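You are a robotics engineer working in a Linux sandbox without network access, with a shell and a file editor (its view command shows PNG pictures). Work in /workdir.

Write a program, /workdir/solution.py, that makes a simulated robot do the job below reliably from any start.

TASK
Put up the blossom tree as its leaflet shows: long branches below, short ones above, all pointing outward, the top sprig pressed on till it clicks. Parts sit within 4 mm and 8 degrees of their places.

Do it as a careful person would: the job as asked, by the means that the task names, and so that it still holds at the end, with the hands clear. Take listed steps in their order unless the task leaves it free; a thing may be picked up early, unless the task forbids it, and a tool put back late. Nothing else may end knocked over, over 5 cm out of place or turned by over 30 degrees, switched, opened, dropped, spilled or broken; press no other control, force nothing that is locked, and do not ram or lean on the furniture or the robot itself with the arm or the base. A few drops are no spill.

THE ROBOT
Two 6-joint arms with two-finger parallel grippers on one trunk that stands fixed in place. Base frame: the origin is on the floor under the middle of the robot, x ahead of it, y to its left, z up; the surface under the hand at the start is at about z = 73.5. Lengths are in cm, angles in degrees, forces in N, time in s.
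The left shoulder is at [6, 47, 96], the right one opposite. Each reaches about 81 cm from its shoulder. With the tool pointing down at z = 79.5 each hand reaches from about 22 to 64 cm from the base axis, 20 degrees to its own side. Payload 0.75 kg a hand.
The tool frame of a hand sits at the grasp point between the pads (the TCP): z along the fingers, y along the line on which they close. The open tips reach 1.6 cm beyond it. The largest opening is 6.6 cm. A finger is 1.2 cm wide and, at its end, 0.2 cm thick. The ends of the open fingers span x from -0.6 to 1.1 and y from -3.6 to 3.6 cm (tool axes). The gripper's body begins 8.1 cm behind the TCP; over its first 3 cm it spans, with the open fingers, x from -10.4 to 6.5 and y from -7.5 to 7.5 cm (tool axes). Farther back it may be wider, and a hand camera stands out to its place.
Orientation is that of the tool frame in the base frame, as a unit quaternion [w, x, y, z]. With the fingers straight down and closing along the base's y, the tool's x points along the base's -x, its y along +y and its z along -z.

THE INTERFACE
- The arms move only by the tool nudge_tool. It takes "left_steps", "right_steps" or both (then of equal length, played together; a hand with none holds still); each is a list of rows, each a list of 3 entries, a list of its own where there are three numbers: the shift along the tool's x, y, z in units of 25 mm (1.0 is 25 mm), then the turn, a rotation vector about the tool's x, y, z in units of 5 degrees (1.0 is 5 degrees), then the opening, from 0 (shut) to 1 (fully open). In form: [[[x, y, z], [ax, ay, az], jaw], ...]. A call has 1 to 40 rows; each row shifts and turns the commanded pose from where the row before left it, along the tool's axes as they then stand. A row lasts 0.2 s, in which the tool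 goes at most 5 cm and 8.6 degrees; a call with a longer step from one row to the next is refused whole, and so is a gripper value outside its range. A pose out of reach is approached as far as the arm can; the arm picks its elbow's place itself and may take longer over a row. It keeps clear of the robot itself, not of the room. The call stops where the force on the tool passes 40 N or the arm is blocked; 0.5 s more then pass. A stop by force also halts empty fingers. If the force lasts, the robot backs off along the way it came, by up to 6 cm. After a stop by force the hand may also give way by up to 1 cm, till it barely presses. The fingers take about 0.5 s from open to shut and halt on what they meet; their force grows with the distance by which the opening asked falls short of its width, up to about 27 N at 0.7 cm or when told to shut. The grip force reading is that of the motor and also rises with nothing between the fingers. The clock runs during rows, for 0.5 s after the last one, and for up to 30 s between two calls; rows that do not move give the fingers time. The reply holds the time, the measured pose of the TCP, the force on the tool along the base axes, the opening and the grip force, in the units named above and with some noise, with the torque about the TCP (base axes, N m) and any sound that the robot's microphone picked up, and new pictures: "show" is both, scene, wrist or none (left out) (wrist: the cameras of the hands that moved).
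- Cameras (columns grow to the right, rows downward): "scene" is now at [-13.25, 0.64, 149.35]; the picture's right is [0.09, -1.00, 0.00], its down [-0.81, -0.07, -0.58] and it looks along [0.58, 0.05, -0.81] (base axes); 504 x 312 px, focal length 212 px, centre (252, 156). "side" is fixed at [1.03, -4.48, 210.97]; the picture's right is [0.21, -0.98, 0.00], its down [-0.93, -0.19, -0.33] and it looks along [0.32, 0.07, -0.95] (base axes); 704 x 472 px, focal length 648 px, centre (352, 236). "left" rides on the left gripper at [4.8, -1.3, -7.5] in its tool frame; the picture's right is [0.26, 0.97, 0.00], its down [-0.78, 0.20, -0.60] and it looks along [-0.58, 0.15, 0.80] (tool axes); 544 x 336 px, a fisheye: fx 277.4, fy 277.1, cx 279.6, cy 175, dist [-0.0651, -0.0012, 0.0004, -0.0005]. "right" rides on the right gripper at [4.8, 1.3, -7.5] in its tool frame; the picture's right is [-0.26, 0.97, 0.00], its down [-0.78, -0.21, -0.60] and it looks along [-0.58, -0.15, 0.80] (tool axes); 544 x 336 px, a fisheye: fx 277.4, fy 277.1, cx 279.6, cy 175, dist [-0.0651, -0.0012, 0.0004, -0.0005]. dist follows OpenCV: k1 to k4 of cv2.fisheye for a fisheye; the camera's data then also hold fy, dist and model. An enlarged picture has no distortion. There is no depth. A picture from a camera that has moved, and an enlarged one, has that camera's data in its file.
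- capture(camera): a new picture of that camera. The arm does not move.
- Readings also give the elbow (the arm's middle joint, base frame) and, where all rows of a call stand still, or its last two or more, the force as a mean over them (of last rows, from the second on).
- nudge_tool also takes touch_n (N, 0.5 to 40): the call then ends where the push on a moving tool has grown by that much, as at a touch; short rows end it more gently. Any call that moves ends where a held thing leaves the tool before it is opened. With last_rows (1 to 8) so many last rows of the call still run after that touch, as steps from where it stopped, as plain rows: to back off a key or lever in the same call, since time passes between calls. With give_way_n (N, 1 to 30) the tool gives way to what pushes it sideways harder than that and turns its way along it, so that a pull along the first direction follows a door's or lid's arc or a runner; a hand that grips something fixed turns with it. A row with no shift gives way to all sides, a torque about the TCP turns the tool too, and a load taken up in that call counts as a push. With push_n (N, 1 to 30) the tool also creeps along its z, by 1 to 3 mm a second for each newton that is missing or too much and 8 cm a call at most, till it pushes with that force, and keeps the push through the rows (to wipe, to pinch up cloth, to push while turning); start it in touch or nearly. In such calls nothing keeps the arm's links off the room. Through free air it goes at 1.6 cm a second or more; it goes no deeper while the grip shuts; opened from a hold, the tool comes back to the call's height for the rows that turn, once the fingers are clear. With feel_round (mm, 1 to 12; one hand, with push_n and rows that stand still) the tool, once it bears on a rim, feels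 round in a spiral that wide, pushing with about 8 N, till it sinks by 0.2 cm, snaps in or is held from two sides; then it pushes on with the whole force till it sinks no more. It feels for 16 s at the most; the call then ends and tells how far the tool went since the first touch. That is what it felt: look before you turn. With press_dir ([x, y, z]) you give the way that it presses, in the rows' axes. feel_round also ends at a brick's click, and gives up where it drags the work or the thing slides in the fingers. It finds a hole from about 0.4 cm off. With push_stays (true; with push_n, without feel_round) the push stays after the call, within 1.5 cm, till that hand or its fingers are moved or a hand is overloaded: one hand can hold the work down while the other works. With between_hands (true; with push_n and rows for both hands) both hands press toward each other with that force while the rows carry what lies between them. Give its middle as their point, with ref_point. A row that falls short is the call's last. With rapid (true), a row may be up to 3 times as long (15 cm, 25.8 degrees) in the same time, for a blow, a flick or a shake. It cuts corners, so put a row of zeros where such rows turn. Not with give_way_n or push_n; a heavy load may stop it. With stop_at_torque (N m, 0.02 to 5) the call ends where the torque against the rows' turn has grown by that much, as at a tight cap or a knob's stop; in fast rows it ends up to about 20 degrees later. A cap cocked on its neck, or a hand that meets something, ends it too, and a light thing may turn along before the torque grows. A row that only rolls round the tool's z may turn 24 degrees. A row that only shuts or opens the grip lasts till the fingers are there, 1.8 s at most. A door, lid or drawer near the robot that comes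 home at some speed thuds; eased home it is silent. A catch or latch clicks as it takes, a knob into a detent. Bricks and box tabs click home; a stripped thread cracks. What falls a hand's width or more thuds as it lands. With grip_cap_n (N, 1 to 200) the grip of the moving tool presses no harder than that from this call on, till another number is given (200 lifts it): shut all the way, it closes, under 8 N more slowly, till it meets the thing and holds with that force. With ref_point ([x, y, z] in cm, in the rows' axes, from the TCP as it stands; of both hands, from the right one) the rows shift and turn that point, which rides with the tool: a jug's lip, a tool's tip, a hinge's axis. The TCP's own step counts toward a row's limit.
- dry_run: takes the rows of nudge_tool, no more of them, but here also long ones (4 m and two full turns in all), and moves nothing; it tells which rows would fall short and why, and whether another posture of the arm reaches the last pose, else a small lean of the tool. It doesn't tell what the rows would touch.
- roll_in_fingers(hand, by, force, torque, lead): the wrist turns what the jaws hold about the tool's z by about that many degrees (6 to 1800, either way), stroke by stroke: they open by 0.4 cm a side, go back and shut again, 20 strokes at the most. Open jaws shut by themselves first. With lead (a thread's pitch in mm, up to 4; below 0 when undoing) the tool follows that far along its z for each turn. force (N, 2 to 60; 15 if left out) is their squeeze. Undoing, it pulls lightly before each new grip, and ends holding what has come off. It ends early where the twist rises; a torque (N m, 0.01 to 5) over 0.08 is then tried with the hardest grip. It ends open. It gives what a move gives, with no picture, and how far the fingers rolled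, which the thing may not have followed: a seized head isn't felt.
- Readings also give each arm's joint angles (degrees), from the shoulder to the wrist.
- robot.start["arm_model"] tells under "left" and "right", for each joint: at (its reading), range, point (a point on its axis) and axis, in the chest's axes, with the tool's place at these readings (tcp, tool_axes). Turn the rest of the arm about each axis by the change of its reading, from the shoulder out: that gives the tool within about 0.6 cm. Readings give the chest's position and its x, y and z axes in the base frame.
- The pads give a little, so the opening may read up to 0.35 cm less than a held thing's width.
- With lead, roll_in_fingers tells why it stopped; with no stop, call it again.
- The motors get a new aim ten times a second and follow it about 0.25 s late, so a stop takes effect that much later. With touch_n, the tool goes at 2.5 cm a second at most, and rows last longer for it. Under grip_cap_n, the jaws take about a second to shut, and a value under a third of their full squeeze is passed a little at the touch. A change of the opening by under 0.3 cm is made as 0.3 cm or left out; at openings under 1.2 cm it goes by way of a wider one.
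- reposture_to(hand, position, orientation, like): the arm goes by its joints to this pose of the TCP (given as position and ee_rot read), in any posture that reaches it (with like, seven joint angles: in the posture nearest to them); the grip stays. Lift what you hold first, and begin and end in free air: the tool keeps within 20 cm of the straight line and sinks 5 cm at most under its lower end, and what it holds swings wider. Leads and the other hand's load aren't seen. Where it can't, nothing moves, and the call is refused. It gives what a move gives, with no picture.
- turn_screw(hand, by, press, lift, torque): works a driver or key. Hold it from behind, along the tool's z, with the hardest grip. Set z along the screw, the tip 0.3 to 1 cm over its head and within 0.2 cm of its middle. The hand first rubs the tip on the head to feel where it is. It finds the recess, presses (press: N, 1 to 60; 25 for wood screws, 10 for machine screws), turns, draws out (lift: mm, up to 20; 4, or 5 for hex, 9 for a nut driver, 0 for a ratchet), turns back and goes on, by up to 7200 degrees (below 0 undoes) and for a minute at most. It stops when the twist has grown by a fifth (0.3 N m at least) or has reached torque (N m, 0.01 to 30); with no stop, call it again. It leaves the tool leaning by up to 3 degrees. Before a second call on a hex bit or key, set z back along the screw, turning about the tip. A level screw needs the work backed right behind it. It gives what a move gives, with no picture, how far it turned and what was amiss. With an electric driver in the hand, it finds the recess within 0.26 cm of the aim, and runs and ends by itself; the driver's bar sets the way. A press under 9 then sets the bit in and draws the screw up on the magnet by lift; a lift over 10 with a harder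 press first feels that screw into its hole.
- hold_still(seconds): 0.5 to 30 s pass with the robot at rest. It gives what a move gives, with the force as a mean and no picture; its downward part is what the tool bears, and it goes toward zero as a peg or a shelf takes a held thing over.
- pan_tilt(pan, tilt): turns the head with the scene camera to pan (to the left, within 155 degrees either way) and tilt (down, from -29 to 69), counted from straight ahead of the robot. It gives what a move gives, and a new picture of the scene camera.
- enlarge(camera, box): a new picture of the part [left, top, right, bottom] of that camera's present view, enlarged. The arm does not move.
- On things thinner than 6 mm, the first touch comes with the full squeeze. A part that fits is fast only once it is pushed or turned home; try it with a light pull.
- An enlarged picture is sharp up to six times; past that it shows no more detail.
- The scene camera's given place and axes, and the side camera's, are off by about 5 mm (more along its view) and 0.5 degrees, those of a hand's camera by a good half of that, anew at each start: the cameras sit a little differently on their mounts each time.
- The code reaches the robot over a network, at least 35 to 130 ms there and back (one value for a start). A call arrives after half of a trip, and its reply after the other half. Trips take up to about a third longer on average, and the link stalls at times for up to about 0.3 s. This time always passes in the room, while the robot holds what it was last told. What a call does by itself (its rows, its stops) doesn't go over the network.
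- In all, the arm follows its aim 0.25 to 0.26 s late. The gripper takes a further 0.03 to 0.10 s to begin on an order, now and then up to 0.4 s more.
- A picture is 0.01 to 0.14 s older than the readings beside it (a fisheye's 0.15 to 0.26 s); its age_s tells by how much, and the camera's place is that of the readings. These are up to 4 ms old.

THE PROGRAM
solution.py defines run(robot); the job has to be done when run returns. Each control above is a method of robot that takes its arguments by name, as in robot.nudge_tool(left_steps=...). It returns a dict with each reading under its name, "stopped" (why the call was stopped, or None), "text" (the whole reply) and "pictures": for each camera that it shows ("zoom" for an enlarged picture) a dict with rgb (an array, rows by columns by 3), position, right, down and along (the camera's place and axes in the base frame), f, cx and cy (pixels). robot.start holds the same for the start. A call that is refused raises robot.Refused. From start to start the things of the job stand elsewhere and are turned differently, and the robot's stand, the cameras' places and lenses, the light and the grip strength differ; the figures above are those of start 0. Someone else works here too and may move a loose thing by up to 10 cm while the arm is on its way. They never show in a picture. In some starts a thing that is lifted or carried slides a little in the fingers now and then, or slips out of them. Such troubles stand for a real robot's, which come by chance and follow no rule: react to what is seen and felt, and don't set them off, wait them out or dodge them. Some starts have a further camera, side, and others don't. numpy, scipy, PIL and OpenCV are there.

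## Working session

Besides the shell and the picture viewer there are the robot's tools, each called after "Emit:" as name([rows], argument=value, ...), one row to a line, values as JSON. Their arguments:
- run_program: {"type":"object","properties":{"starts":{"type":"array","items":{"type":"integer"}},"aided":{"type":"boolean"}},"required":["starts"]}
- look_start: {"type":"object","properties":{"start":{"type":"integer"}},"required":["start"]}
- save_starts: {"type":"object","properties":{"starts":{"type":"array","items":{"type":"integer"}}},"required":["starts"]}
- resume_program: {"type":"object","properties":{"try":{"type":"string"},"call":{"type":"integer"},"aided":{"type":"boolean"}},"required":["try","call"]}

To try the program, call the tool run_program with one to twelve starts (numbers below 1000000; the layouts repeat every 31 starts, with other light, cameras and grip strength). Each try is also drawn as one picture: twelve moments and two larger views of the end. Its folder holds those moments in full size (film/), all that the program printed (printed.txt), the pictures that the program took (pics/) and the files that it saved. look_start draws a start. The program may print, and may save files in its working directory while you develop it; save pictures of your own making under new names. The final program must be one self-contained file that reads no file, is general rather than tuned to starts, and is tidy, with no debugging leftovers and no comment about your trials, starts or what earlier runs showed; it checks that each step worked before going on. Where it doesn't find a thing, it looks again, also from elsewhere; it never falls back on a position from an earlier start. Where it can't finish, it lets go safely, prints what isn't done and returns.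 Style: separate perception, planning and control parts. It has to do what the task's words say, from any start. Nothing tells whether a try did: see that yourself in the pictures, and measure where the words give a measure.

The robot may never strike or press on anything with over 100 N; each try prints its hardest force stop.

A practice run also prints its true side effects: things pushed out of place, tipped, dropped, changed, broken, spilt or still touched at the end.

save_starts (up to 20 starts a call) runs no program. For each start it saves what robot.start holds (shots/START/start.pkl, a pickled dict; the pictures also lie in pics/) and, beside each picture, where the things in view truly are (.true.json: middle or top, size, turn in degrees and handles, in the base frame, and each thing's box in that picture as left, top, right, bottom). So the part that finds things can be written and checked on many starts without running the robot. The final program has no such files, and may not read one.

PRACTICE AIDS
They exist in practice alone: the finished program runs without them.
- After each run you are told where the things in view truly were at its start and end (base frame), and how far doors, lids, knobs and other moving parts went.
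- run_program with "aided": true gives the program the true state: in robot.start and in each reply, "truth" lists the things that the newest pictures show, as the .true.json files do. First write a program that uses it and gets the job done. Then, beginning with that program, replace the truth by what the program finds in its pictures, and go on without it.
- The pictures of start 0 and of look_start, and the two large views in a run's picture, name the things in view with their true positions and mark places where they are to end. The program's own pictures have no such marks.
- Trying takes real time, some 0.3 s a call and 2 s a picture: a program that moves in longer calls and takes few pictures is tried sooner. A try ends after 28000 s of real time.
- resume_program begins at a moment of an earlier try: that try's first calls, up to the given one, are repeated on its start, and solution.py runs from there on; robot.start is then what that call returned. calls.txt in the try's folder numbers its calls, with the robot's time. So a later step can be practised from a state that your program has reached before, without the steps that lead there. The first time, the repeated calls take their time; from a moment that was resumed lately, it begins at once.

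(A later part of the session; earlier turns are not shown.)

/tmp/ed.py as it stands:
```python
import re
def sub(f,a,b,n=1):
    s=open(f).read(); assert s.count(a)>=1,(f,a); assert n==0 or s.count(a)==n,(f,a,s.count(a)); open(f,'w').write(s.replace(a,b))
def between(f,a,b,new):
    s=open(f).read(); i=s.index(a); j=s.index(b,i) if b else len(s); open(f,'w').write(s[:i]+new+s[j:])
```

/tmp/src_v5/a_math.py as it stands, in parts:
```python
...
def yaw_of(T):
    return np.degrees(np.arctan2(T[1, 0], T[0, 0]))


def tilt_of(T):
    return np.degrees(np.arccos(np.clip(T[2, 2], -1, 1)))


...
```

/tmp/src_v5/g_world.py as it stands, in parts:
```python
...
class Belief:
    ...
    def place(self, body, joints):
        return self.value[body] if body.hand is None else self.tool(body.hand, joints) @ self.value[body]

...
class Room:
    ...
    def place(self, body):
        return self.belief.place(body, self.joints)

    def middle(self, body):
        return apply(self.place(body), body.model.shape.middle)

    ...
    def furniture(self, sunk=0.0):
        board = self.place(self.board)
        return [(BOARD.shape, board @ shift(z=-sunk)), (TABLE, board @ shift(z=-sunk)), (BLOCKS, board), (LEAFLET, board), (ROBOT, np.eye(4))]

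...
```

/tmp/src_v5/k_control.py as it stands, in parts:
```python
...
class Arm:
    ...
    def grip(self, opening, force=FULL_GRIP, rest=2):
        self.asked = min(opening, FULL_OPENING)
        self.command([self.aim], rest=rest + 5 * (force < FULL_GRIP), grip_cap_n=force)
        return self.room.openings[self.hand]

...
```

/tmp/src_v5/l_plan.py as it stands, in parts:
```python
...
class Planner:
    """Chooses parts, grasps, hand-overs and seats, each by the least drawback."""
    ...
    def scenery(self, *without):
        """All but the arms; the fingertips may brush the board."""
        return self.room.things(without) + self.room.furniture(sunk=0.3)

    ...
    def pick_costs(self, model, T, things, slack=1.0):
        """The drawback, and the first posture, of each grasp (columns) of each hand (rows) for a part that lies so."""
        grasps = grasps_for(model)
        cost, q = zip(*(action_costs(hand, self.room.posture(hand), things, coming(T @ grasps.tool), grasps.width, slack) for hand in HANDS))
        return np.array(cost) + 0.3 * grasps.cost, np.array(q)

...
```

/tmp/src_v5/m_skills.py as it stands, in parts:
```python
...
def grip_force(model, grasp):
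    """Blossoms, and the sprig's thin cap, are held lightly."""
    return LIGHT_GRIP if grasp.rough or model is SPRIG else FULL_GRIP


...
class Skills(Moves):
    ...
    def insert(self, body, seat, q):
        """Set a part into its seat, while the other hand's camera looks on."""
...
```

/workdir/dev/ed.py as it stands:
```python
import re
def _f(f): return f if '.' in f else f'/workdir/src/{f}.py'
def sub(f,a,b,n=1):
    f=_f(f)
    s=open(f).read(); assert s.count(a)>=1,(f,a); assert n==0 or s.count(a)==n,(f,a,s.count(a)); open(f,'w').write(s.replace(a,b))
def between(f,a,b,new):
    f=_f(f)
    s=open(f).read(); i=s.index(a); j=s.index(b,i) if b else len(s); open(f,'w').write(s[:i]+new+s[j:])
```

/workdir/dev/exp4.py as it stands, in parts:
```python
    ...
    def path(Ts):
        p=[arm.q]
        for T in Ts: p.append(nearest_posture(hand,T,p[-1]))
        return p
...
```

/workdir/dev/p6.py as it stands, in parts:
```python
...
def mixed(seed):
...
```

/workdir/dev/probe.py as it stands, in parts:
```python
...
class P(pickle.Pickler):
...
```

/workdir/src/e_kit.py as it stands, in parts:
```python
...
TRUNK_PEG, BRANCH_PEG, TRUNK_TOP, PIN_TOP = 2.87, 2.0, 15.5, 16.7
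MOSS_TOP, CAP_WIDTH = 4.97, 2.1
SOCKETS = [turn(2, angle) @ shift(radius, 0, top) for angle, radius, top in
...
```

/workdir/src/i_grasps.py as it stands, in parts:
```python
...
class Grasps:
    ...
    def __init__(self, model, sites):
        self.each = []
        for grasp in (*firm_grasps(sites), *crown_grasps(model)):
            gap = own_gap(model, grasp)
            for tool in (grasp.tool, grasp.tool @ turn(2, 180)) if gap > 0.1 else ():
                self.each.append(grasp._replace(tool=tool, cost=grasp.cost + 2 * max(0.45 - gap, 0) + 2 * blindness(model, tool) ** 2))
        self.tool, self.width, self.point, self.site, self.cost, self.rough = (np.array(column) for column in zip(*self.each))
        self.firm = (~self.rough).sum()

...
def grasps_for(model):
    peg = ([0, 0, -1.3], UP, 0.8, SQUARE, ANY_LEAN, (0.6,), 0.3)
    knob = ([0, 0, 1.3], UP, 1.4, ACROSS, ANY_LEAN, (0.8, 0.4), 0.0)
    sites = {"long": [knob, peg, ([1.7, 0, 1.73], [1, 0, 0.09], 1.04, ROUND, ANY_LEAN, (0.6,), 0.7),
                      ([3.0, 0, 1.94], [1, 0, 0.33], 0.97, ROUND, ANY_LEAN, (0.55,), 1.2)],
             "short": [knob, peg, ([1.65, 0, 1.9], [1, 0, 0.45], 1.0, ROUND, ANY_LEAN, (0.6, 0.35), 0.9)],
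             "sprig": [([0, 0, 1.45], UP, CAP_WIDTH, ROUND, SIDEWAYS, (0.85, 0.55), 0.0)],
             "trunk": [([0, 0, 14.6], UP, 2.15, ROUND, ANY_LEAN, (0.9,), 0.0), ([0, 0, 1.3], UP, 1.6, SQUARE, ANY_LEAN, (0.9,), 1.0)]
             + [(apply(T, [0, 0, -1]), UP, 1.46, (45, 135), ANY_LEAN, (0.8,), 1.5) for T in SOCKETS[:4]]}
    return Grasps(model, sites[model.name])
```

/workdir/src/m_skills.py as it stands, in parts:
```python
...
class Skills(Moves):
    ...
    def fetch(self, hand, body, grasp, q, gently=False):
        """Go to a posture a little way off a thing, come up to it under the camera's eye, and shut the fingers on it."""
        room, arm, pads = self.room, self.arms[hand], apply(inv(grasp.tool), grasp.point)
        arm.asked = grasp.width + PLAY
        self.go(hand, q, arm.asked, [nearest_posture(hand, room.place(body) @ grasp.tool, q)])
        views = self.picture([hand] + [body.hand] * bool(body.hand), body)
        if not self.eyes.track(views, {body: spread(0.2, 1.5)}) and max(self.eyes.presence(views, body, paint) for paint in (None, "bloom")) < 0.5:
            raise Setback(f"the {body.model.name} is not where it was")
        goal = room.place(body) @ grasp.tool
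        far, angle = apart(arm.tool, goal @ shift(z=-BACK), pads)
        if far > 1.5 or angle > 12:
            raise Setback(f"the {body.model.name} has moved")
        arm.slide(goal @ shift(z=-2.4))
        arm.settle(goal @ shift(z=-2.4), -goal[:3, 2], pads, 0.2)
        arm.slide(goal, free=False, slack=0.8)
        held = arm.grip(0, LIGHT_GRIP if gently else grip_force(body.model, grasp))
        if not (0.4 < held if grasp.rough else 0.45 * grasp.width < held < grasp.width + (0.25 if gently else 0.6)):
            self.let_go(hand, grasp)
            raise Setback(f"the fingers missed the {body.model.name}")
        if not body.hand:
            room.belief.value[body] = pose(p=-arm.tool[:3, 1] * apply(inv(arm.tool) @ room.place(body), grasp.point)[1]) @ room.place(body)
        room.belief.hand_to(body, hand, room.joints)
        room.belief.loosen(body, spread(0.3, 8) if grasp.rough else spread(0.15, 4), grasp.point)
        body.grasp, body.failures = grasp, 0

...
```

```bash
cd /workdir && cat src/n_job.py && cat src/k_control.py
```

```text
from m_skills import *

MOST_STEPS, MOST_SETBACKS, MOST_SEARCHES = 150, 30, 4
TALLEST = BOARD_TOP + 9.5
SEARCH_SPOTS = [(0, 0), (2, -19), (2, 19), (-22, -17), (-22, 17), (-22, 0), (-24, -36), (-24, 36), (0, -38), (0, 38)]


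class Impasse(Exception):
    """The job can't be finished."""


class Job(Skills):
    """Keeps the picture of the room up to date, and builds the tree in the leaflet's order."""

    def __init__(self, robot):
        super().__init__(robot)
        self.uncalibrated, self.sightings, self.searches = list(HANDS), dict.fromkeys(HANDS, 0), 0

    def nearer_hand(self, point):
        """The free hand that is best placed to look at a point."""
        return min((hand for hand in HANDS if not self.room.load(hand)), key=lambda hand: norm(point - SHOULDER[hand]))

    def stand_clear(self):
        """Take both hands out of the scene camera's view; one with a load waits over an open spot."""
        room = self.room
        if load := room.held():
            self.squeeze(load)
            load.sure = False
            if self.emptied(load.hand):
                room.belief.hand_to(load, None, room.joints)
                if load is room.trunk or not room.lodging(load):
                    room.forget(load)
        hands = sorted(HANDS, key=lambda hand: bool(room.load(hand)))
        for hand in hands:
            self.retreat(hand)
        for hand in sorted(hands, key=lambda hand: (bool(room.load(hand)), -self.reach(hand).gap(room.posture(hand), 8.0))):
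            if room.load(hand):
                self.go(hand, self.planner.waiting_place(room.load(hand)))
            else:
                self.park(hand)

    def update(self, views):
        """Find, in a far view, what isn't known."""
        room, eyes = self.room, self.eyes
        for body, find in ((room.pot, eyes.find_pot), (room.trunk, eyes.find_trunk)):
            if not room.known(body):
                find(views)
        room.book()
        eyes.find_parts(views)

    def survey(self):
        """Look over the whole table with the scene camera, and check what is known against it."""
        room, eyes = self.room, self.eyes
        eyes.turn_head(*RANDOM.uniform(-4, 4, 2) * ("scene" in eyes.lenses))
        views = [eyes.panorama()]
        eyes.find_board(views[0])
        if not room.known(room.board):
            raise Setback("the board can't be made out")
        for body in (room.pot, room.trunk):
            if room.known(body) and not body.hand:
                before = room.place(body)
                if eyes.track(views, {body: 2 * STANDING}) or eyes.presence(views, body) > -1:
                    body.sure = body.sure and apart(before, room.place(body))[0] < 0.7
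                else:
                    room.forget(body)
        self.update(views)
        if room.known(room.trunk):
            eyes.check_tree(views)

    def calibrate(self):
        """Learn the arms' offsets from views of the trunk and the pot."""
        room = self.room
        targets = [body for body in (room.trunk, room.trunk, room.trunk, room.pot, room.trunk) if room.known(body)]
        for hand in self.uncalibrated[:] if targets else ():
            used, lost = [], 0
            for body in 2 * targets:
                if self.sightings[hand] < 5 and self.face(hand, self.marks(body), used, distance=(22, 30), above=TALLEST):
                    seen = self.eyes.track(self.picture([hand], body), {body: 0.2 * STANDING})
                    self.sightings[hand], lost = self.sightings[hand] + seen, 0 if seen else lost + 1
                    if lost == 2:
                        raise Setback(f"the {body.model.name} is not where it was")
            if self.sightings[hand] < 3:
                raise Setback(f"the {hand} hand's camera has seen too little")
            self.uncalibrated.remove(hand)
            self.park(hand)

    def inspect(self, body):
        """Take two close views of a loose thing, or of the place where it was."""
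        room, centre, used, views = self.room, self.room.middle(body), [], []
        nearer, marks = self.nearer_hand(centre), np.r_[self.marks(body), apply(room.place(body), [body.model.heart] * 2) + 3 * UP]
        for hand in (nearer, nearer, OTHER[nearer], OTHER[nearer]):
            if len(views) < 2 and self.face(hand, marks, used, distance=(19, 28), above=TALLEST):
                views += self.shoot([hand], centre, 11 if body is room.trunk else 9)
        if body is room.trunk and views:
            if not self.eyes.track(views, {body: spread(0.3, 3)}):
                self.eyes.find_trunk(views)
            body.sure = room.known(body)
        elif len(views) == 2:
            self.eyes.find_parts(views, centre)
        room.book()

    def take_stock(self):
        """Look closely at each loose thing that isn't known for sure; it takes both hands, free and calibrated."""
        room, visited = self.room, []
        while not self.uncalibrated and not room.held():
            bodies = room.loose() + [room.trunk] * (room.known(room.trunk) and not room.planted)
            doubtful = [body for body in bodies if not body.sure and sum(norm(spot - room.middle(body)) < 4 for spot in visited) < 3]
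            if not doubtful:
                return
            body = min(doubtful, key=lambda body: room.middle(body)[1])
            visited.append(room.middle(body))
            self.inspect(body)

    def search(self, kinds):
        """Go over the table with the hands' cameras till these kinds of things are all there."""
        room = self.room
        if self.searches == MOST_SEARCHES:
            raise Impasse("not found: " + ", ".join(model.name for model in kinds))
        self.searches += 1
        for x, y in SEARCH_SPOTS:
            centre = apply(room.place(room.board), [x, y, 2])
            hand = self.nearer_hand(centre)
            if self.face(hand, centre + circle(8, 0, 6), [], distance=(32, 42), rise=(50, 89)) and (views := self.shoot([hand], centre, 17)):
                self.update(views)
                self.take_stock()
            if not kinds & room.missing():
                return
        for part in room.loose():
            part.sure = False

    def deliver(self, body):
        """Bring a held part a step nearer to its place; one that has no way there is laid down."""
        room, planner = self.room, self.planner
        body.failures += 1
        if body.model is not room.due() or body.failures > 4:
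            return self.lay_down(body)
        if not body.sure:
            self.measure(body)
        seats = planner.seats(body.model)
        cost, seat, q = (np.inf, None, None) if body.grasp.rough else planner.best_put(body, seats)
        if cost > HAND_OVER:
            takes = planner.takes(body, planner.outlook(body.model, seats, [body]))
            for k in np.argsort(takes)[:6]:
                grasp = grasps_for(body.model).each[k]
                if takes[k] + 0.5 < min(cost, 2 * DETOUR) and (meeting := planner.meeting(body, grasp)):
                    return self.hand_over(body, grasp, *meeting)
        return self.insert(body, seat, q) if np.isfinite(cost) else self.lay_down(body)

    def advance(self):
        """Take the next step."""
        room = self.room
        self.calibrate()
        self.take_stock()
        missing, lodged = room.missing(), next((body for body in [room.trunk] + room.parts if room.lodging(body)), None)
        if missing & {POT, TRUNK}:
            self.search(missing & {POT, TRUNK})
        elif room.held():
            self.deliver(room.held())
        elif lodged and lodged.sure:
            self.push_in(self.planner.firm_pick(lodged))
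        elif lodged:
            self.revisit(lodged, self.nearer_hand(room.middle(lodged)))
        elif room.due() in missing or missing and not self.searches:
            self.search(missing)
        elif room.due():
            self.take_next()

    def take_next(self):
        room, planner = self.room, self.planner
        pick, aside = planner.next_pick()
        if not pick.body:
            raise Setback(f"no {room.due().name} can be got at")
        if aside and pick.body is room.trunk:
            planner.slides_left -= 1
            return self.slide_tree(pick, planner.slide.leg)
        self.pick_up(pick)
        if aside:
            self.lay_down(pick.body)

    def work(self):
        """Go on until a fresh look shows the tree standing; after a setback, stand clear and look again."""
        room, setbacks, fresh = self.room, 0, False
        for _ in range(MOST_STEPS):
            try:
                if not (fresh and room.due()):
                    if room.known(room.board):
                        self.stand_clear()
                    self.survey()
                    fresh = True
                    if not room.due():
                        return
                self.advance()
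            except Setback as setback:
                print(f"Setback: {setback}.")
                setbacks, fresh = setbacks + 1, False
                if setbacks == MOST_SETBACKS:
                    break
        raise Impasse("too many attempts")

    def give_up(self):
        """Lay down what is held, take the hands away, and tell what isn't done."""
        room = self.room
        for hand in HANDS if room.known(room.board) else ():
            with suppress(Setback):
                if room.load(hand):
                    self.lay_down(room.load(hand))
                self.retreat(hand)
                self.park(hand)
        undone = ["trunk"] * (not room.planted) + [model.name for index, (model, _) in enumerate(PLACES) if index not in room.mounted]
        print("Not mounted:", ", ".join(undone))


def run(robot):
    job = Job(robot)
    try:
        job.swing_aside()
        job.work()
        print("The tree stands, and the sprig has clicked on.")
    except (Impasse, Setback) as reason:
        print(f"Giving up: {reason}.")
        job.give_up()
import re
from j_eyes import *
from i_grasps import *

# A joint rests off its command by a sag, and by a friction band against its last move; both grow with its load.
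SAG, SAG_SLOPE = np.radians([0, -0.12, 0, 0, 0, 0]), np.radians([0, -0.85, -0.95, -5.8, -3.5, 0])
BAND, BAND_SLOPE = np.radians([0.23, 0.18, 0.2, 0.09, 0.07, 0.15]), np.radians([0, 0.37, 0.35, 0.8, 0.7, 0])
CARRIED = np.array([[1.2, 1, 1], [1.2, 1, 1], [0, 1, 1], [0, 0, 1], [0, 0, 1], [0, 0, 1]])
STICK = np.radians([0.1, 0.25, 0.3, 0.45, 0.45, 0.3])
STIFFNESS = np.array([60.0, 250.0, 200.0, 25.0, 40.0, 12.0]) * 100
MOST_EXTRA, OVERTRAVEL = np.radians(1.2), np.radians([2, 2, 5, 2, 2, 2])
FULL_GRIP, LIGHT_GRIP = 200, 12


class Link:
    """The robot's controls; it listens for the sprig's catch, and turns a refusal into a setback."""

    def __init__(self, robot, room):
        self.robot, self.room, self.start = robot, room, robot.start

    def __getattr__(self, control):
        def call(**arguments):
            try:
                reply = getattr(self.robot, control)(**arguments)
            except self.robot.Refused as refusal:
                raise Setback(f"{control} was refused: {refusal}") from None
            for sound in re.findall(r"snap|pop", " ".join(re.findall(r"^heard.*", reply["text"], re.MULTILINE))):
                self.room.clicked = sound == "snap"
            return reply
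        return call


def lag(hand, q):
    """The sag and the friction band of each joint."""
    T, axes, points = chain(hand, q)
    masses = np.stack([points[2], points[3], apply(T, [-1, 0, -12])])
    load = -(np.cross(axes[:, None], masses - points[:, None])[..., 2] * CARRIED).sum(1) / 100
    return SAG + SAG_SLOPE * load, BAND + BAND_SLOPE * np.abs(load)


class Arm:
    """Drives one arm in joint space, allowing for the sag and friction of its soft joints."""

    def __init__(self, robot, room, hand):
        self.robot, self.room, self.hand = robot, room, hand
        self.take(robot.start)
        self.asked, self.extra, self.aim, self.adrift = FULL_OPENING, np.zeros(6), self.read, True

    def take(self, reply):
        """Keep a reply's readings; the joint readings are refined by the finer reading of the position."""
        for hand in HANDS:
            q = np.radians(np.delete(reply[hand + "_joint angles"], 2))
            tcp = forward(hand, q)[:3, 3]
            J = jacobian(hand, q, tcp)[:3]
            self.room.joints[hand] = q + J.T @ np.linalg.solve(J @ J.T + 400 * np.eye(3), reply[hand + "_position"] - tcp)
            self.room.openings[hand] = reply[hand + "_grip_width"]

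    @property
    def read(self):
        return self.room.joints[self.hand]

    @property
    def q(self):
        return self.room.posture(self.hand)

    @property
    def tool(self):
        return self.room.tool(self.hand)

    def rows(self, aims, pace):
        """Rows of the robot's steps that lead the command through these joint angles."""
        rows, last = [], self.aim
        for aim in aims:
            count = 1 + int(np.abs(aim - last).max() / np.radians(11 * pace))
            while True:
                T = forward(self.hand, np.linspace(last, aim, count + 1))
                step = inv(T[:-1]) @ T[1:]
                turns = np.degrees(rotvec(step[:, :3, :3]))
                excess = max(np.linalg.norm(step[:, :3, 3], axis=1).max() / 4.0, np.linalg.norm(turns, axis=1).max() / 8.4) / pace
                if excess <= 1:
                    break
                count = max(count + 1, int(count * excess))
            rows += [[(s[:3, 3] / 2.5).tolist(), (w / 5).tolist(), self.asked / FULL_OPENING] for s, w in zip(step, turns)]
            last = aim
        return rows

    def command(self, aims, pace=1.0, rest=0, **options):
        rows = self.rows(list(aims) + [aims[-1]] * rest, pace)
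        for first in range(0, len(rows), 40):
            self.adrift, adrift = True, self.adrift
            reply = self.robot.nudge_tool(**{self.hand + "_steps": rows[first:first + 40]}, **options)
            self.take(reply)
            if reply["stopped"]:
                self.aim, self.extra = self.read + lag(self.hand, self.read)[0], np.zeros(6)
                raise Setback(f"the {self.hand} arm stopped: {reply['stopped']}")
            self.adrift = adrift
        self.aim = np.array(aims[-1])

    def learn(self, extra, gain):
        """Correct the model of the joints' lag; too large a correction means that the command has drifted."""
        self.extra = np.clip(self.extra + gain * np.clip(extra - self.extra, -MOST_EXTRA, MOST_EXTRA), -MOST_EXTRA, MOST_EXTRA)
        self.adrift = self.adrift or np.abs(extra).max() > 1.5 * MOST_EXTRA

    def follow(self, path, pace=1.0, rest=1, corners=False, free=True, force=None):
        """Go through joint waypoints, the first being where the arm is; a force (point, vector) is led in on the way."""
        path, before = np.array(path) - self.room.belief.value["joints", self.hand], self.read
        count, self.extra = len(path) - 1, self.extra * (not corners)
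        ahead = path[np.minimum(np.arange(count) + (1 if corners else 3), count)] - path[:-1]
        ahead[-1] = path[-1] - path[max(count - (1 if corners else 3), 0)]
        sense = np.clip(ahead / np.radians(0.06), -1, 1)
        sag, band = np.swapaxes([lag(self.hand, q) for q in path[1:]], 0, 1)
        aims = path[1:] + sag + sense * band + self.extra
        if force is not None:
            aims += np.linspace(0, 1, count + 1)[1:, None] * (force[1] @ jacobian(self.hand, self.q, force[0])[:3]) / STIFFNESS
        self.command(np.repeat(aims, 2, 0)[:-1] if corners else aims, pace, rest)
        if free:
            sag, band = lag(self.hand, self.read)
            sliding = (self.read - before) * np.trunc(sense[-1]) > np.radians(0.08)
            self.learn(np.where(sliding, self.aim - self.read - sag - sense[-1] * band, self.extra), 0.4 if corners else 0.7)

    def glide(self, path, goal, slack, **options):
        """Go through close joint waypoints that lead to a goal; the tool has to end within `slack` of it."""
        path = np.clip(path, np.minimum(JOINT_LOW - OVERTRAVEL, self.q), np.maximum(JOINT_HIGH + OVERTRAVEL, self.q))
        if apart(forward(self.hand, path[-1]), goal)[0] > 0.3 * slack or np.abs(np.diff(path, axis=0)).max() > 0.3:
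            raise Setback(f"the {self.hand} arm can't reach that far")
        self.follow(path, **options)
        if apart(self.tool, goal)[0] > slack:
            raise Setback(f"the {self.hand} hand was held up on its way")

    def slide(self, goal, step=0.6, slack=1.0, **options):
        """Move the tool in a straight line."""
        self.glide(line(self.hand, self.q, goal, step), goal, slack, **options)

    def relax(self, force=None):
        """Stop pressing or pulling on what the hand holds, but for this force."""
        self.follow([self.q, self.q], rest=2, free=False, force=force)

    def settle(self, goal, away, point, tolerance):
        """Bring a point of the tool to where the goal has it: come up anew from the side `away`, allowing for the last miss."""
        target = nearest_posture(self.hand, goal, self.q)
        back = nearest_posture(self.hand, pose(p=0.3 * away) @ goal, target) - target
        target = target - self.room.belief.value["joints", self.hand]
        sense, (sag, band) = np.where(back < 0, 1, -1), lag(self.hand, target)
        wind = back - 2.2 * sense * (band + STICK)
        for _ in range(4):
            far, angle = apart(self.tool, goal, point)
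            if far < tolerance and angle < 10 * tolerance:
                break
            self.command(target + sag + sense * band + self.extra + np.outer([1, 1, 0.64, 0.32, 0], wind), rest=1)
            self.learn(self.extra + target - self.read, 0.7)

    def grip(self, opening, force=FULL_GRIP, rest=2):
        self.asked = min(opening, FULL_OPENING)
        self.command([self.aim], rest=rest + 5 * (force < FULL_GRIP), grip_cap_n=force)
        return self.room.openings[self.hand]

    def anchor(self):
        """Make the robot's command agree with ours again, where the arm is; only in free air."""
        self.aim, self.extra = self.read + lag(self.hand, self.read)[0], np.zeros(6)
        T, angles = forward(self.hand, self.aim), np.degrees(self.aim).tolist()
        quaternion = np.roll(Rotation.from_matrix(T[:3, :3]).as_quat(), 1)
        self.adrift = False
        with suppress(Setback):
            self.take(self.robot.reposture_to(hand=self.hand, position=T[:3, 3].tolist(), orientation=quaternion.tolist(),
                                              like=angles[:2] + [0.0] + angles[2:]))
```

```bash
cd /workdir && cat src/l_plan.py && cat dev/p6.py
```

```text
from k_control import *

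HAND_OVER, DETOUR, NO_WAY, AWKWARD, BLOCKED, BURIED = 3.0, 12.0, 36.0, 6.0, 15.0, 9.0
LIFT, HOVER, MOST_SLIDES = 3.0, 1.2, 5


def strain(q, slack=0.0):
    """Drawback of working in these postures; infinite near a limit or with a straight wrist."""
    margin = np.degrees(np.concatenate([np.minimum(q - JOINT_LOW, JOINT_HIGH - q), np.abs(q[..., 4:5]) - np.radians(5)], -1))
    cost = (1.5 * np.square(np.maximum(1 - margin / 18, 0)) + 2 * np.maximum(2.5 - margin, 0)).sum(-1)
    return np.where(margin.min(-1) < 2.5 - 2 * slack, np.inf, cost)


def action_costs(hand, now, things, tools, widths, slack=0.0):
    """For rows of tool poses to go through, with the fingers opened for a width: the drawback and the first posture."""
    q = np.moveaxis(inverse(hand, tools), -2, 1)
    cost = strain(q, slack).max(-1) + np.where(np.ptp(q, axis=2).max(-1) > 0.7, np.inf, travel(now, q[:, :, 0]) / 250)
    q, cost = q[np.arange(len(q)), cost.argmin(1)], cost.min(1)
    gap, least = np.ones(len(q)), 0.15 - 0.2 * slack
    for width in np.unique(widths):
        reach, balls = Reach(hand, things, width + PLAY), padded(width + PLAY)
        for moment in range(tools.shape[1]):
            rows = np.flatnonzero((widths == width) & (gap > least) & np.isfinite(cost))
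            if len(rows):
                gap[rows] = np.minimum(gap[rows], clearance(things, carry(tools[rows, moment], balls), 1.0))
                if moment in (0, tools.shape[1] - 1):
                    gap[rows] = np.minimum(gap[rows], reach.arm_gap(q[rows, moment], 1.5) - 0.3)
    return np.where(gap > least, cost + 2.5 * (1 - gap) ** 2 + 25 * np.maximum(0.15 - gap, 0), np.inf), q[:, 0]


def coming(tools):
    """The tool poses of a grasp: backed off, half way, lifted, and at the thing."""
    return np.stack([tools @ shift(z=-BACK), tools @ shift(z=-BACK / 2), shift(z=LIFT) @ tools, tools], 1)


def leaving(tools, high):
    """The tool poses of a release: that high over the place, half way, backed off, half way, and at the place."""
    return np.stack([shift(z=high) @ tools, shift(z=high / 2) @ tools, tools @ shift(z=-BACK), tools @ shift(z=-BACK / 2), tools], 1)


def tree(trunk, filled):
    """Shapes and poses of a trunk with these places filled."""
    return [(TRUNK.shape, trunk)] + [(PLACES[index][0].shape, trunk @ PLACES[index][1]) for index in filled]


class Pick(NamedTuple):
    cost: float
    body: Body = None
    hand: str = None
    grasp: Grasp = None
    posture: np.ndarray = None


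class Slide(NamedTuple):
    """A move of the whole tree over the board, its first straight leg, and the loose parts in its way."""
    cost: float
    leg: np.ndarray
    whole: np.ndarray
    struck: set


NO_SLIDE = Slide(0.0, np.eye(4), np.eye(4), set())


class Planner:
    """Chooses parts, grasps, hand-overs and seats, each by the least drawback."""

    def __init__(self, room):
        self.room, self.misses, self.slides_left, self.slide = room, [], MOST_SLIDES, NO_SLIDE

    def scenery(self, *without):
        """All but the arms; the fingertips may brush the board."""
        return self.room.things(without) + self.room.furniture(sunk=0.3)

    def all_puts(self, model, things, seat, slack=0.0):
        """The drawback of each firm grasp (columns) of each hand (rows) for setting a part on its seat."""
        grasps = grasps_for(model)
        tools, widths = leaving(seat @ grasps.tool[:grasps.firm], DEPTH[model.name] + HOVER), grasps.width[:grasps.firm]
        return np.array([action_costs(hand, self.room.posture(hand), things, tools, widths, slack)[0] for hand in HANDS]) + grasps.cost[:grasps.firm]

    def ease(self, pot, trunk, places, filled):
        """The least drawback of filling each of these places of a tree that stands so."""
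        things = [(POT.shape, pot)] + self.room.furniture()
        return np.array([min(self.all_puts(PLACES[index][0], things + tree(trunk, set(filled) - {index}), trunk @ PLACES[index][1]).min(), BLOCKED)
                         for index in places])

    def seats(self, model):
        """Where the next part of this kind may go: the drawback, and the pose in its host's frame."""
        room, pot = self.room, self.room.place(self.room.pot)
        if model is TRUNK:
            costs = np.array([self.ease(pot, pot @ seat, range(4, 8), range(7)).sum() for seat in TRUNK_SEATS])
            return list(zip(0.5 * (costs - costs.min()), TRUNK_SEATS))
        if model is SPRIG:
            return [(0.0, PLACES[-1][1] @ turn(2, angle)) for angle in range(0, 360, 24)]
        free, trunk = [k for k, place in enumerate(PLACES) if place[0] is model and k not in room.mounted], room.place(room.trunk)
        loss = self.ease(pot, trunk, free, [*room.mounted, *free]) - self.ease(pot, trunk, free, room.mounted)
        return [(loss.max() - own, PLACES[k][1]) for own, k in zip(loss, free)]

    def outlook(self, model, seats, without):
        """The drawback still to come, with hand-overs, once a hand (rows) has a part with a firm grasp (columns)."""
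        grasps, things, host = grasps_for(model), self.scenery(*without), self.room.place(self.room.host(model))
        for slack in (0.0, 0.7):
            ahead = np.min([drawback + self.all_puts(model, things, host @ seat, slack) for drawback, seat in seats], 0)
            if np.isfinite(ahead).any():
                break
        for _ in range(3):
            ahead = np.minimum(ahead, HAND_OVER + 0.5 * grasps.cost[:grasps.firm] + (grasps.pairs + ahead[::-1, None]).min(-1))
        return ahead

    def pick_costs(self, model, T, things, slack=1.0):
        """The drawback, and the first posture, of each grasp (columns) of each hand (rows) for a part that lies so."""
        grasps = grasps_for(model)
        cost, q = zip(*(action_costs(hand, self.room.posture(hand), things, coming(T @ grasps.tool), grasps.width, slack) for hand in HANDS))
        return np.array(cost) + 0.3 * grasps.cost, np.array(q)

    def best_pick(self, bodies, ahead=None, slack=1.0):
        """The best way to take one of the bodies; a grasp with no way onward serves to lay it down anew."""
        picks = [Pick(np.inf)]
        for body in bodies:
            grasps, T, things = grasps_for(body.model), self.room.place(body), self.scenery(body)
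            cost, q = self.pick_costs(body.model, T, things, slack)
            cost[:, :grasps.firm] += 2 * DETOUR if ahead is None else np.minimum(ahead, 2 * DETOUR)
            cost[:, grasps.firm:] += 2 * DETOUR
            cost += self.room.plugged(body) * 0.8 * np.linalg.norm(grasps.point[:, :2], axis=1)
            cost += 4 * (clearance(self.room.things([body]), carry(shift(z=LIFT) @ T, body.model.shape.balls)) < -0.3)
            cost += RANDOM.uniform(1, 3, cost.shape) * sum(norm(spot - self.room.middle(body)) < 3 for spot in self.misses)
            side, k = np.unravel_index(cost.argmin(), cost.shape)
            picks.append(Pick(cost[side, k], body, HANDS[side], grasps.each[k], q[side, k]))
        return min(picks, key=lambda pick: pick.cost)

    def firm_pick(self, body):
        pick = self.best_pick([body], 0.0)
        if not pick.body or pick.grasp.rough:
            raise Setback(f"the {body.model.name} can't be got at")
        return pick

    def grown(self, model):
        """The tree as it will stand once all parts of this kind are on it."""
        room = self.room
        trunk = room.place(room.trunk) if room.planted else room.place(room.pot) @ TRUNK_SEATS[0]
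        return tree(trunk, range({TRUNK: 0, LONG: 4}.get(model, 7)))

    def access(self, model, T, things, ahead=0.0):
        """The least drawback of a grasp on a part that lies so among these things."""
        costs, firm = self.pick_costs(model, T, things)[0], grasps_for(model).firm
        return min((costs[:, :firm] + ahead).min(), costs[:, firm:].min(initial=NO_WAY) + np.min(ahead) + DETOUR, NO_WAY)

    def near_parts(self):
        room = self.room
        return [part for part in room.loose() if part.sure and norm((room.middle(part) - room.middle(room.pot))[:2]) < 28]

    def endangered(self, model):
        """The loose parts that will be hard to get at once all parts of this kind are on the tree."""
        room, grown, near = self.room, self.grown(model), self.near_parts()
        losses = [np.ptp([self.access(part.model, room.place(part), self.scenery(part) + more) for more in ([], grown)]) for part in near]
        return [near[k] for k in np.argsort(losses)[::-1] if losses[k] > 2.5]

    def next_pick(self):
        """What to take next, and whether it is only to be moved aside."""
        room, model = self.room, self.room.due()
        if room.planted and (pick := self.plan_slide()):
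            return pick, True
        due = [room.trunk] if model is TRUNK else [part for part in room.loose() if part.sure and part.model is model]
        endangered = self.endangered(model)
        urgent = [part for part in endangered if part in due][:1]
        for part in endangered:
            if part not in urgent and (pick := self.best_pick([part])).body:
                return pick, True
        ahead = self.outlook(model, self.seats(model), due * (model is TRUNK))
        for bodies in (urgent, due):
            if (pick := self.best_pick(bodies, ahead)).body:
                return pick, False
        for body in due:
            for part in room.loose():
                if part is not body and part.sure and self.hinders(part, body) and (pick := self.best_pick([part])).body:
                    return pick, True
        return self.best_pick(due, ahead, slack=1.5 + 0.5 * RANDOM.random()), False

    def hinders(self, part, body):
        return np.isfinite(self.pick_costs(body.model, self.room.place(body), self.scenery(body, part))[0]).any()

    def moved_tree(self, move):
        return [(shape, move @ T) for shape, T in self.room.things(self.room.parts)]

    def awkwardness(self, move):
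        """How hard the free places are to fill, after this move of the whole tree."""
        room = self.room
        pot, trunk = move @ room.place(room.pot), move @ room.place(room.trunk)
        costs = [self.ease(pot, trunk, [k], range(4 if k < 4 else 7))[0] for k in range(len(PLACES)) if k not in room.mounted]
        return 0.7 * max(costs) + 0.3 * np.mean(costs)

    def burdens(self, move):
        """How hard each part near the tree is to get at, after this move of the whole tree."""
        things = self.moved_tree(move) + self.room.furniture(sunk=0.3)
        return np.array([self.access(part.model, self.room.place(part), things) for part in self.near_parts()])

    def legs(self, before, turns):
        """The straight slides of the whole tree, from where an earlier move has taken it, that keep it on the board and off the holders."""
        room = self.room
        pot, board = before @ room.place(room.pot), room.place(room.board)
        balls = np.concatenate([carry(T, shape.balls) for shape, T in self.moved_tree(before)])

        def clear(gaps):
            return (gaps >= np.minimum(gaps[0] + np.linspace(-0.1, 0.6, len(gaps)), 0.6)).all()

        for far, heading, yaw in grid((4.4, 8, 12), range(60, 301, 30), turns):
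            step = np.r_[spin(2, np.radians(heading)) @ [far, 0, 0], 0, 0, np.radians(yaw)]
            moves = np.array([moved(np.eye(4), t * step, pot[:3, 3]) for t in np.linspace(0, 1, 8)])
            swept, inside = carry(moves, balls), (BOARD_HALF - np.abs((inv(board) @ moves @ pot)[:, :2, 3])).min(1)
            if clear(clearance(room.furniture()[2:], swept)) and inside.min() > min(inside[0] - 0.5, 6):
                struck = {part for part in room.loose() if not clear(clearance([(part.model.shape, room.place(part))], swept))}
                yield Slide(0.25 * far + 0.01 * abs(yaw), moves[-1], moves[-1] @ before, struck)

    def detours(self):
        """Slides in two legs, one for each place that they lead to."""
        slides = [Slide(first.cost + second.cost, first.leg, second.whole, first.struck | second.struck)
                  for first in self.legs(np.eye(4), [0]) for second in self.legs(first.whole, [0])]
        pot = self.room.middle(self.room.pot)
        return {tuple(apply(slide.whole, pot) // 4): slide for slide in sorted(slides, key=lambda slide: -slide.cost)}.values()

    def gainful(self, slides):
        """Of these slides, best first, those that are worth their trouble; they also count the parts that they would bury as struck."""
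        now, burdens, near, options = self.awkwardness(np.eye(4)), self.burdens(np.eye(4)), self.near_parts(), []
        buried = burdens == NO_WAY
        for slide in slides:
            relief, after = now - self.awkwardness(slide.whole), self.burdens(slide.whole)
            hindering = slide.struck | {part for part, loss in zip(near, after - burdens) if loss > 2.5}
            gain = (relief if now >= AWKWARD else min(relief, 0)) + BURIED * (after[buried] < NO_WAY).sum() - slide.cost - 0.7 * len(hindering)
            if gain > 0 and not any(part in slide.struck for part, lost in zip(near, buried) if lost):
                options.append(slide._replace(cost=-gain, struck=hindering))
        return sorted(options, key=lambda slide: slide.cost)

    def plan_slide(self):
        """If the tree stands too far off, or buries a part: a pick of its trunk to slide it by, or of a part in the way of that."""
        room, self.slide = self.room, NO_SLIDE
        if not self.slides_left or self.awkwardness(np.eye(4)) < AWKWARD and NO_WAY not in self.burdens(np.eye(4)):
            return None
        trunk, grasps = room.place(room.trunk), grasps_for(TRUNK)
        cost, q = self.pick_costs(TRUNK, trunk, self.scenery(room.trunk))
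        for slide in self.gainful(self.legs(np.eye(4), (-20, 0, 20))) or self.gainful(self.detours()):
            things = [thing for thing in self.moved_tree(slide.leg) if thing[0] is not TRUNK.shape] + room.furniture()
            total = cost + self.pick_costs(TRUNK, slide.leg @ trunk, things)[0] + 0.5 * grasps.point[:, 2]
            side, k = np.unravel_index(total.argmin(), total.shape)
            pick = self.best_pick(slide.struck) if slide.struck else Pick(total[side, k], room.trunk, HANDS[side], grasps.each[k], q[side, k])
            if np.isfinite(total[side, k]) and pick.body:
                self.slide = slide
                return pick
        return None

    def best_put(self, body, seats):
        """For a part as it is held: the drawback, the seat, and the posture over it."""
        room, (drawbacks, poses) = self.room, map(np.array, zip(*seats))
        tools = room.place(room.host(body.model)) @ poses @ inv(room.belief.value[body])
        cost, q = action_costs(body.hand, room.posture(body.hand), self.scenery(body), leaving(tools, DEPTH[body.model.name] + HOVER),
                               np.full(len(seats), body.grasp.width), slack=1.0)
        cost += drawbacks + body.failures * RANDOM.uniform(0, 3, len(cost))
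        return cost.min(), poses[cost.argmin()], q[cost.argmin()]

    def takes(self, body, ahead):
        """The drawback of each firm grasp with which the other hand could take the part over."""
        grasps, hold = grasps_for(body.model), inv(self.room.belief.value[body])
        onward = ahead[HANDS.index(OTHER[body.hand])]
        cost = HAND_OVER + grasps.beside(hold, body.grasp.width, np.isfinite(onward) & grasps.apart_from(apply(hold, [0, 0, 0.9]))) + onward
        return cost + body.failures * RANDOM.uniform(0, 1.5, len(cost))

    def meeting(self, body, grasp):
        """Postures, over the board and low, in which one hand offers the part and the other comes up to it."""
        room, giver, taker = self.room, body.hand, OTHER[body.hand]
        board, things, T = room.place(room.board), self.scenery(body), np.tile(all_turns(), (4, 1, 1))
        spots = RANDOM.uniform([-30, -24, 9], [0, 24, 36], (len(T), 3))
        T[:, :3, 3] = apply(board, spots) - apply(T, [body.model.shape.middle])[:, 0]
        giving, taking = T @ inv(room.belief.value[body]), T @ grasp.tool
        cost = 0.05 * spots[:, 2] + 0.12 * np.maximum(-22 - spots[:, 0], 0)
        for hand, tools in ((giver, giving), (taker, taking)):
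            q = inverse(hand, tools)
            cost = cost + (strain(q) + travel(room.posture(hand), q) / 150).min(1)
        order = np.argsort(cost)[:min(800, np.isfinite(cost).sum())]
        order = order[clearance(things, carry(T[order], body.model.shape.balls)) > SAFE_GAP + 0.5] if len(order) else order
        if not len(order):
            return None
        backed = [np.stack([tools[order] @ shift(z=-back) for back in backs], 1) for tools, backs in ((giving, (0, BACK)), (taking, (BACK, 0)))]
        (give, offered), (take, poised) = (action_costs(hand, room.posture(hand), things, tools, np.full(len(order), width))
                                           for hand, tools, width in zip((giver, taker), backed, (body.grasp.width, grasp.width)))
        total = cost[order] + give + take
        for k in np.argsort(total)[:min(20, np.isfinite(total).sum())]:
            gaps = [Reach(hand, things + [(arm_shape(OTHER[hand], other), np.eye(4))], 2).gap(q)
                    for hand, q, other in ((giver, offered[k], poised[k]), (taker, poised[k], offered[k]))]
            if min(gaps) > 1.5:
                return offered[k], poised[k]
        return None

    def open_spots(self, body):
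        """Ways to lay a held part flat on the board, clear of the rest: drawbacks, its poses, and the postures over them."""
        room, model, hand = self.room, body.model, body.hand
        balls = carry(all_turns(), model.shape.balls)
        lowest = (balls[..., 2] - balls[..., 3]).min(-1)
        weight = np.average(balls[..., 2], -1, model.shape.balls[:, 3] ** 2) - lowest
        turns = RANDOM.integers(len(weight), size=12000)
        T, cost = all_turns()[turns], 3 * (weight - weight.min())[turns]
        T[:, :2, 3] = RANDOM.uniform([-28, -25], [8, 25], (len(T), 2)) - apply(T, [model.shape.middle])[:, 0, :2]
        T[:, 2, 3] = 0.1 - lowest[turns]
        on_board = (np.abs(apply(T, model.shape.balls[:, :3])[..., :2]) < np.array(BOARD_HALF) - 1.5).all((1, 2))
        T, others = room.place(room.board) @ T, room.things([body]) + room.furniture()[2:]
        cost += np.where(on_board, 0, np.inf) + strain(inverse(hand, T @ inv(room.belief.value[body]))).min(1)
        if room.known(room.pot):
            pots = apply(np.array([self.slide.leg, self.slide.whole]), [room.middle(room.pot)])[:, 0, :2]
            cost += 0.4 * np.maximum(22 - np.linalg.norm(apply(T, [model.shape.middle])[..., :2] - pots, axis=-1).min(1), 0)
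        T, cost = T[np.argsort(cost)[:1500]], np.sort(cost)[:1500]
        gap = clearance(others, carry(T, model.shape.balls))
        action, q = action_costs(hand, room.posture(hand), self.scenery(body), leaving(T @ inv(room.belief.value[body]), LIFT),
                                 np.full(len(T), body.grasp.width), slack=0.5)
        cost += action + np.where(gap > 0.7, 3 - gap, np.inf)
        if not np.isfinite(cost).any():
            raise Setback(f"there is no room to lay the {model.name} down")
        return cost, T, q

    def waiting_place(self, body):
        """A posture over an open spot, if possible where the other hand's camera can come."""
        cost, T, q = self.open_spots(body)
        return q[(cost + 0.1 * np.abs(T[:, 1, 3]) + RANDOM.uniform(0, 2, len(cost))).argmin()]

    def resting_place(self, body):
        """The posture over an open spot from which the part is easily taken on its way again."""
        room, model, (cost, T, q) = self.room, body.model, self.open_spots(body)
        if not (room.known(room.pot) and room.known(room.trunk)):
            return q[cost.argmin()]
        ahead = self.outlook(model, self.seats(model), [body]) if model is room.due() else 0.0
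        things = self.scenery(body) + [(shape, self.slide.whole @ T) for shape, T in self.grown(SPRIG) if model is not TRUNK]
        tried = np.argsort(cost + RANDOM.uniform(0, 5, len(cost)))[:min(30, np.isfinite(cost).sum())]
        return q[min(tried, key=lambda k: cost[k] + self.access(model, T[k], things, ahead))]
# planner walks on layouts mixed from the recorded ones
import sys,os,glob,re
from p1 import *
import probe
probe.log=lambda *a:None
def pool():
    f='/workdir/dev/pool.pkl'
    if os.path.exists(f): return pickle.load(open(f,'rb'))
    out=[]
    for run in sorted(glob.glob('/workdir/runs/02[156]_start*')):
        n=int(re.search(r'^\[(\d+) \S+ +pick_up',open(run+'/log.txt').read(),re.M)[1]); n=max(k for k in (int(x[:-4]) for x in os.listdir(run+'/ck')) if k<=n)
        R=probe.restore(f'{run}/ck/{n}.pkl').room; B=inv(R.place(R.board))
        out.append((R.place(R.board),[(b.model.name,B@R.place(b)) for b in [R.pot,R.trunk]+R.parts]))
    pickle.dump(out,open(f,'wb')); return out
def mixed(seed):
    rng=np.random.default_rng(seed); L=pool(); every=[x for _,l in L for x in l]; R=Room()
    R.joints={h:probe.PARKED[h].copy() for h in HANDS}; R.openings={h:6.6 for h in HANDS}
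    B=upright([[rng.uniform(55,62),rng.uniform(-10,4),BOARD_TOP,rng.uniform(-3,3)]])[0]; R.belief.put(R.board,B,spread(.1,1))
    for name in ['pot','trunk']+['long']*4+['short']*3+['sprig']:
        m=probe.MODELS[name]; own=[T for n,T in every if n==name]
        while True:
            T=own[rng.integers(len(own))]; held=name!='pot' and tilt_of(T)<8 and clearance([(BLOCKS,np.eye(4))],np.r_[apply(T,TIPS[name]),0][None])<0
            if not held: T=moved(T,np.r_[rng.normal(size=2)*(1.5 if name in('pot','trunk') else 3),0,0,0,rng.uniform(-np.pi,np.pi)],apply(T,m.shape.middle))
            balls=carry(B@T,m.shape.balls)
            if not held and name!='pot':
                T=shift(z=-R.floor_gap(m,(B@T)[None])[0])@T; balls=carry(B@T,m.shape.balls)
            if clearance(R.things()+([] if held else R.furniture()[2:]),balls)>0.1: break
        b={'pot':R.pot,'trunk':R.trunk}.get(name) or Body(m); b.sure=True
        if name not in('pot','trunk'): R.parts.append(b)
        R.belief.put(b,B@T,spread(.1,1))
    return R
if __name__=='__main__':
    if len(sys.argv)==1:
        for B,l in pool(): print(B[:2,3].round(),l[0][1][:2,3].round(),round(yaw_of(l[0][1]))%90,len(l),end=' | ')
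    for s in map(int,sys.argv[1:]):
        R=mixed(s); print('seed',s,'board',R.place(R.board)[:2,3].round(),'pot',R.middle(R.pot)[:2].round(),flush=True); walk(R); print('end',s,R.due() and R.due().name,flush=True)
```

```bash
cd /workdir && cat > /tmp/e1.py <<'EOF'
import sys; sys.path.insert(0,'/workdir/dev')
from ed import *
sub('i_grasps',"grasp.cost + 2 * max(0.45 - gap, 0)","grasp.cost + 4 * max(0.45 - gap, 0)")
sub('m_skills',"""        held = arm.grip(0, LIGHT_GRIP if gently else grip_force(body.model, grasp))
        if not (0.4 < held if grasp.rough else 0.45 * grasp.width < held < grasp.width + (0.25 if gently else 0.6)):
""","""        held = arm.grip(0, LIGHT_GRIP if gently else grip_force(body.model, grasp))
        widest = max(grasp.width, KNOB_WIDTH - 0.2) + 0.25 if gently else grasp.width + 0.6
        if not (0.4 < held if grasp.rough else 0.45 * grasp.width < held < widest):
""")
sub('e_kit',"MOSS_TOP, CAP_WIDTH = 4.97, 2.1","MOSS_TOP, CAP_WIDTH, KNOB_WIDTH = 4.97, 2.1, 1.4")
sub('i_grasps',"knob = ([0, 0, 1.3], UP, 1.4, ACROSS","knob = ([0, 0, 1.3], UP, KNOB_WIDTH, ACROSS")
EOF
dev/py /tmp/e1.py && cat dev/p1.py && (time dev/py dev/p6.py 4)
```

```text
# kinematic walk-through of the plan on the recorded starts
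from vis import *
from l_plan import *
import os,pickle
def surveyed(s):
    f=f'/workdir/dev/room{s}.pkl'
    L,q=pickle.load(open(f,'rb')); R=Room(); R.joints=q; R.openings={h:6.6 for h in HANDS}
    for k,(n,T) in enumerate(L):
        b=[R.board,R.pot,R.trunk][k] if k<3 else Body({m.name:m for m in (LONG,SHORT,SPRIG)}[n]); b.sure=True
        if k>2: R.parts.append(b)
        R.belief.put(b,T,spread(.1,1))
    return R
def walk(R):
    P=Planner(R)
    for _ in range(30):
        m=R.due()
        if not m: break
        if m in R.missing() and not any(b.model is m for b in R.parts): print('  none',m.name); k=min(set(range(8))-set(R.mounted)); R.mounted[k]=PLACES[k][1]; continue
        t=time.time()
        pick,aside=P.next_pick(); b=pick.body
        if aside and b is R.trunk:
            pk,mv=pick,P.slide.leg; a=P.awkwardness(np.eye(4)); p0=R.place(R.pot)
            for b in (R.pot,R.trunk): R.belief.value[b]=mv@R.place(b)
            print(f'  slide {pk.hand} site {pk.grasp.site} {pk.cost:.1f} by',(R.place(R.pot)-p0)[:2,3],round(yaw_of(mv)),f'{a:.1f}->{P.awkwardness(np.eye(4)):.1f} {time.time()-t:.0f}s'); continue
        if not b: print('  no pick',m.name); R.parts.remove([b for b in R.parts if b.model is m][0]); continue
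        txt=f'  {b.model.name} {R.middle(b).round()[:2]} tilt {tilt_of(R.place(b)):.0f} pick {pick.hand[0]}{pick.grasp.site}{"R"*pick.grasp.rough} {pick.cost:.1f} {"aside"*aside} ({time.time()-t:.0f}s)'
        b.hand,b.grasp=pick.hand,pick.grasp; R.belief.value[b]=inv(b.grasp.tool); cost=np.inf
        for _ in range(0 if aside else 4):
            seats=P.seats(m); cost,seat,q=(np.inf,0,0) if b.grasp.rough else P.best_put(b,seats); mt=None
            if cost>HAND_OVER:
                takes=P.takes(b,P.outlook(m,seats,[b]))
                for k in np.argsort(takes)[:6]:
                    g=grasps_for(m).each[k]
                    if takes[k]+.5<min(cost,24):
                        mt=P.meeting(b,g)
                        if mt: break
                        txt+=' (no meeting)'
            if not mt: break
            b.hand,b.grasp=OTHER[b.hand],g; R.belief.value[b]=inv(g.tool); txt+=f' > {b.hand[0]}{g.site}'
        if np.isfinite(cost): T=R.place(R.host(m))@seat; txt+=f' put {cost:.1f}'
        else:
            try: q=P.resting_place(b)
            except Setback as e: print(txt,e); return
            T=shift(z=-LIFT)@forward(b.hand,q)@R.belief.value[b]; txt+=f' lay {apply(T,b.model.shape.middle).round()} tilt {tilt_of(T):.0f}'
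        b.hand=None; R.belief.value[b]=T; R.clicked=True; R.book(); txt+=f' awk {P.awkwardness(np.eye(4)):.1f}' if m is TRUNK and R.planted else ''; print(txt,f'{time.time()-t:.0f}s',flush=True)
if __name__=='__main__':
  for s in map(int,sys.argv[2:]):
    R=surveyed(s); R.belief.value[R.pot]=shift(x=-float(sys.argv[1]))@R.place(R.pot)
    print('start',s,R.middle(R.pot)[:2],[round(norm(R.place(R.pot)[:2,3]-SHOULDER[h][:2])) for h in HANDS]); walk(R)
seed 4 board [62. -3.] pot [55.  2.]
  trunk [ 43. -10.] tilt 0 pick r0 0.6  (4s) put 0.3 awk 11.9 5s
  slide right site 5 4.8 by [-6.93 -4.  ] -20 11.9->1.7 19s
  sprig [ 51. -15.] tilt 92 pick r0 27.0 aside (22s) lay [ 44. -27.  76.] tilt 97 24s
  long [44. 16.] tilt 3 pick l0 1.3  (26s) put 0.5 27s
  long [53. 17.] tilt 4 pick l2 2.9  (19s) put 0.3 20s
  long [35. 16.] tilt 2 pick l2 5.5  (15s) put 0.8 15s
  no pick long
  none long
  short [ 42. -35.] tilt 133 pick r1 5.1  (2s) > l0 put 1.6 3s
  short [ 57. -28.] tilt 124 pick r1 5.2  (1s) > l2 put 0.5 1s
  short [ 65. -22.] tilt 125 pick r1 5.8  (1s) > l2 put 1.0 1s
  sprig [ 44. -27.] tilt 97 pick r0 3.0  (1s) put 2.1 1s
end 4 None
real	2m6.028s
user	2m5.193s
sys	0m0.662s
```

```bash
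cd /workdir && cat > dev/p7.py <<'EOF'
from p6 import *
R=mixed(int(sys.argv[1])); P=Planner(R)
for b in [R.pot,R.trunk]+R.parts:
    c=P.pick_costs(b.model,R.place(b),P.scenery(b))[0] if b is not R.pot else np.zeros(1)
    c2=P.pick_costs(b.model,R.place(b),R.furniture(sunk=.3))[0] if b is not R.pot else np.zeros(1)
    print(b.model.name,R.middle(b).round(1),R.place(b)[:3,3].round(1),round(tilt_of(R.place(b))),round(yaw_of(R.place(b))),c.min().round(1),np.isfinite(c).sum(),c2.min().round(1),np.isfinite(c2).sum())
EOF
dev/py dev/p7.py 4
```

```text
pot [54.8  2.1 77.1] [54.8  2.1 74.4] 0 114 0.0 1 0.0 1
trunk [42.8 -9.9 82.8] [42.7 -9.9 74.4] 0 -143 0.2 250 0.2 256
long [44.1 16.1 78.9] [44.3 10.8 76.7] 3 94 0.4 268 0.4 403
long [34.6 15.6 78.7] [34.9 10.3 76.6] 2 93 0.4 433 0.4 471
long [53.2 16.6 78.8] [53.3 11.3 76.8] 4 92 0.5 183 0.5 297
long [66.6  0.8 76.2] [65.2 -4.7 76.1] 54 57 inf 0 inf 0
short [ 41.6 -34.5  75.8] [ 38.9 -32.   76.6] 133 -21 0.3 177 0.3 181
short [ 56.5 -27.6  76.4] [ 52.8 -27.1  76.6] 124 16 0.3 104 0.3 119
short [ 65.1 -22.5  76.2] [ 63.9 -26.1  76.3] 125 96 0.4 39 0.3 54
sprig [ 51.1 -14.9  75.7] [ 50.9 -18.5  75.8] 92 175 9.0 4 3.0 16
```

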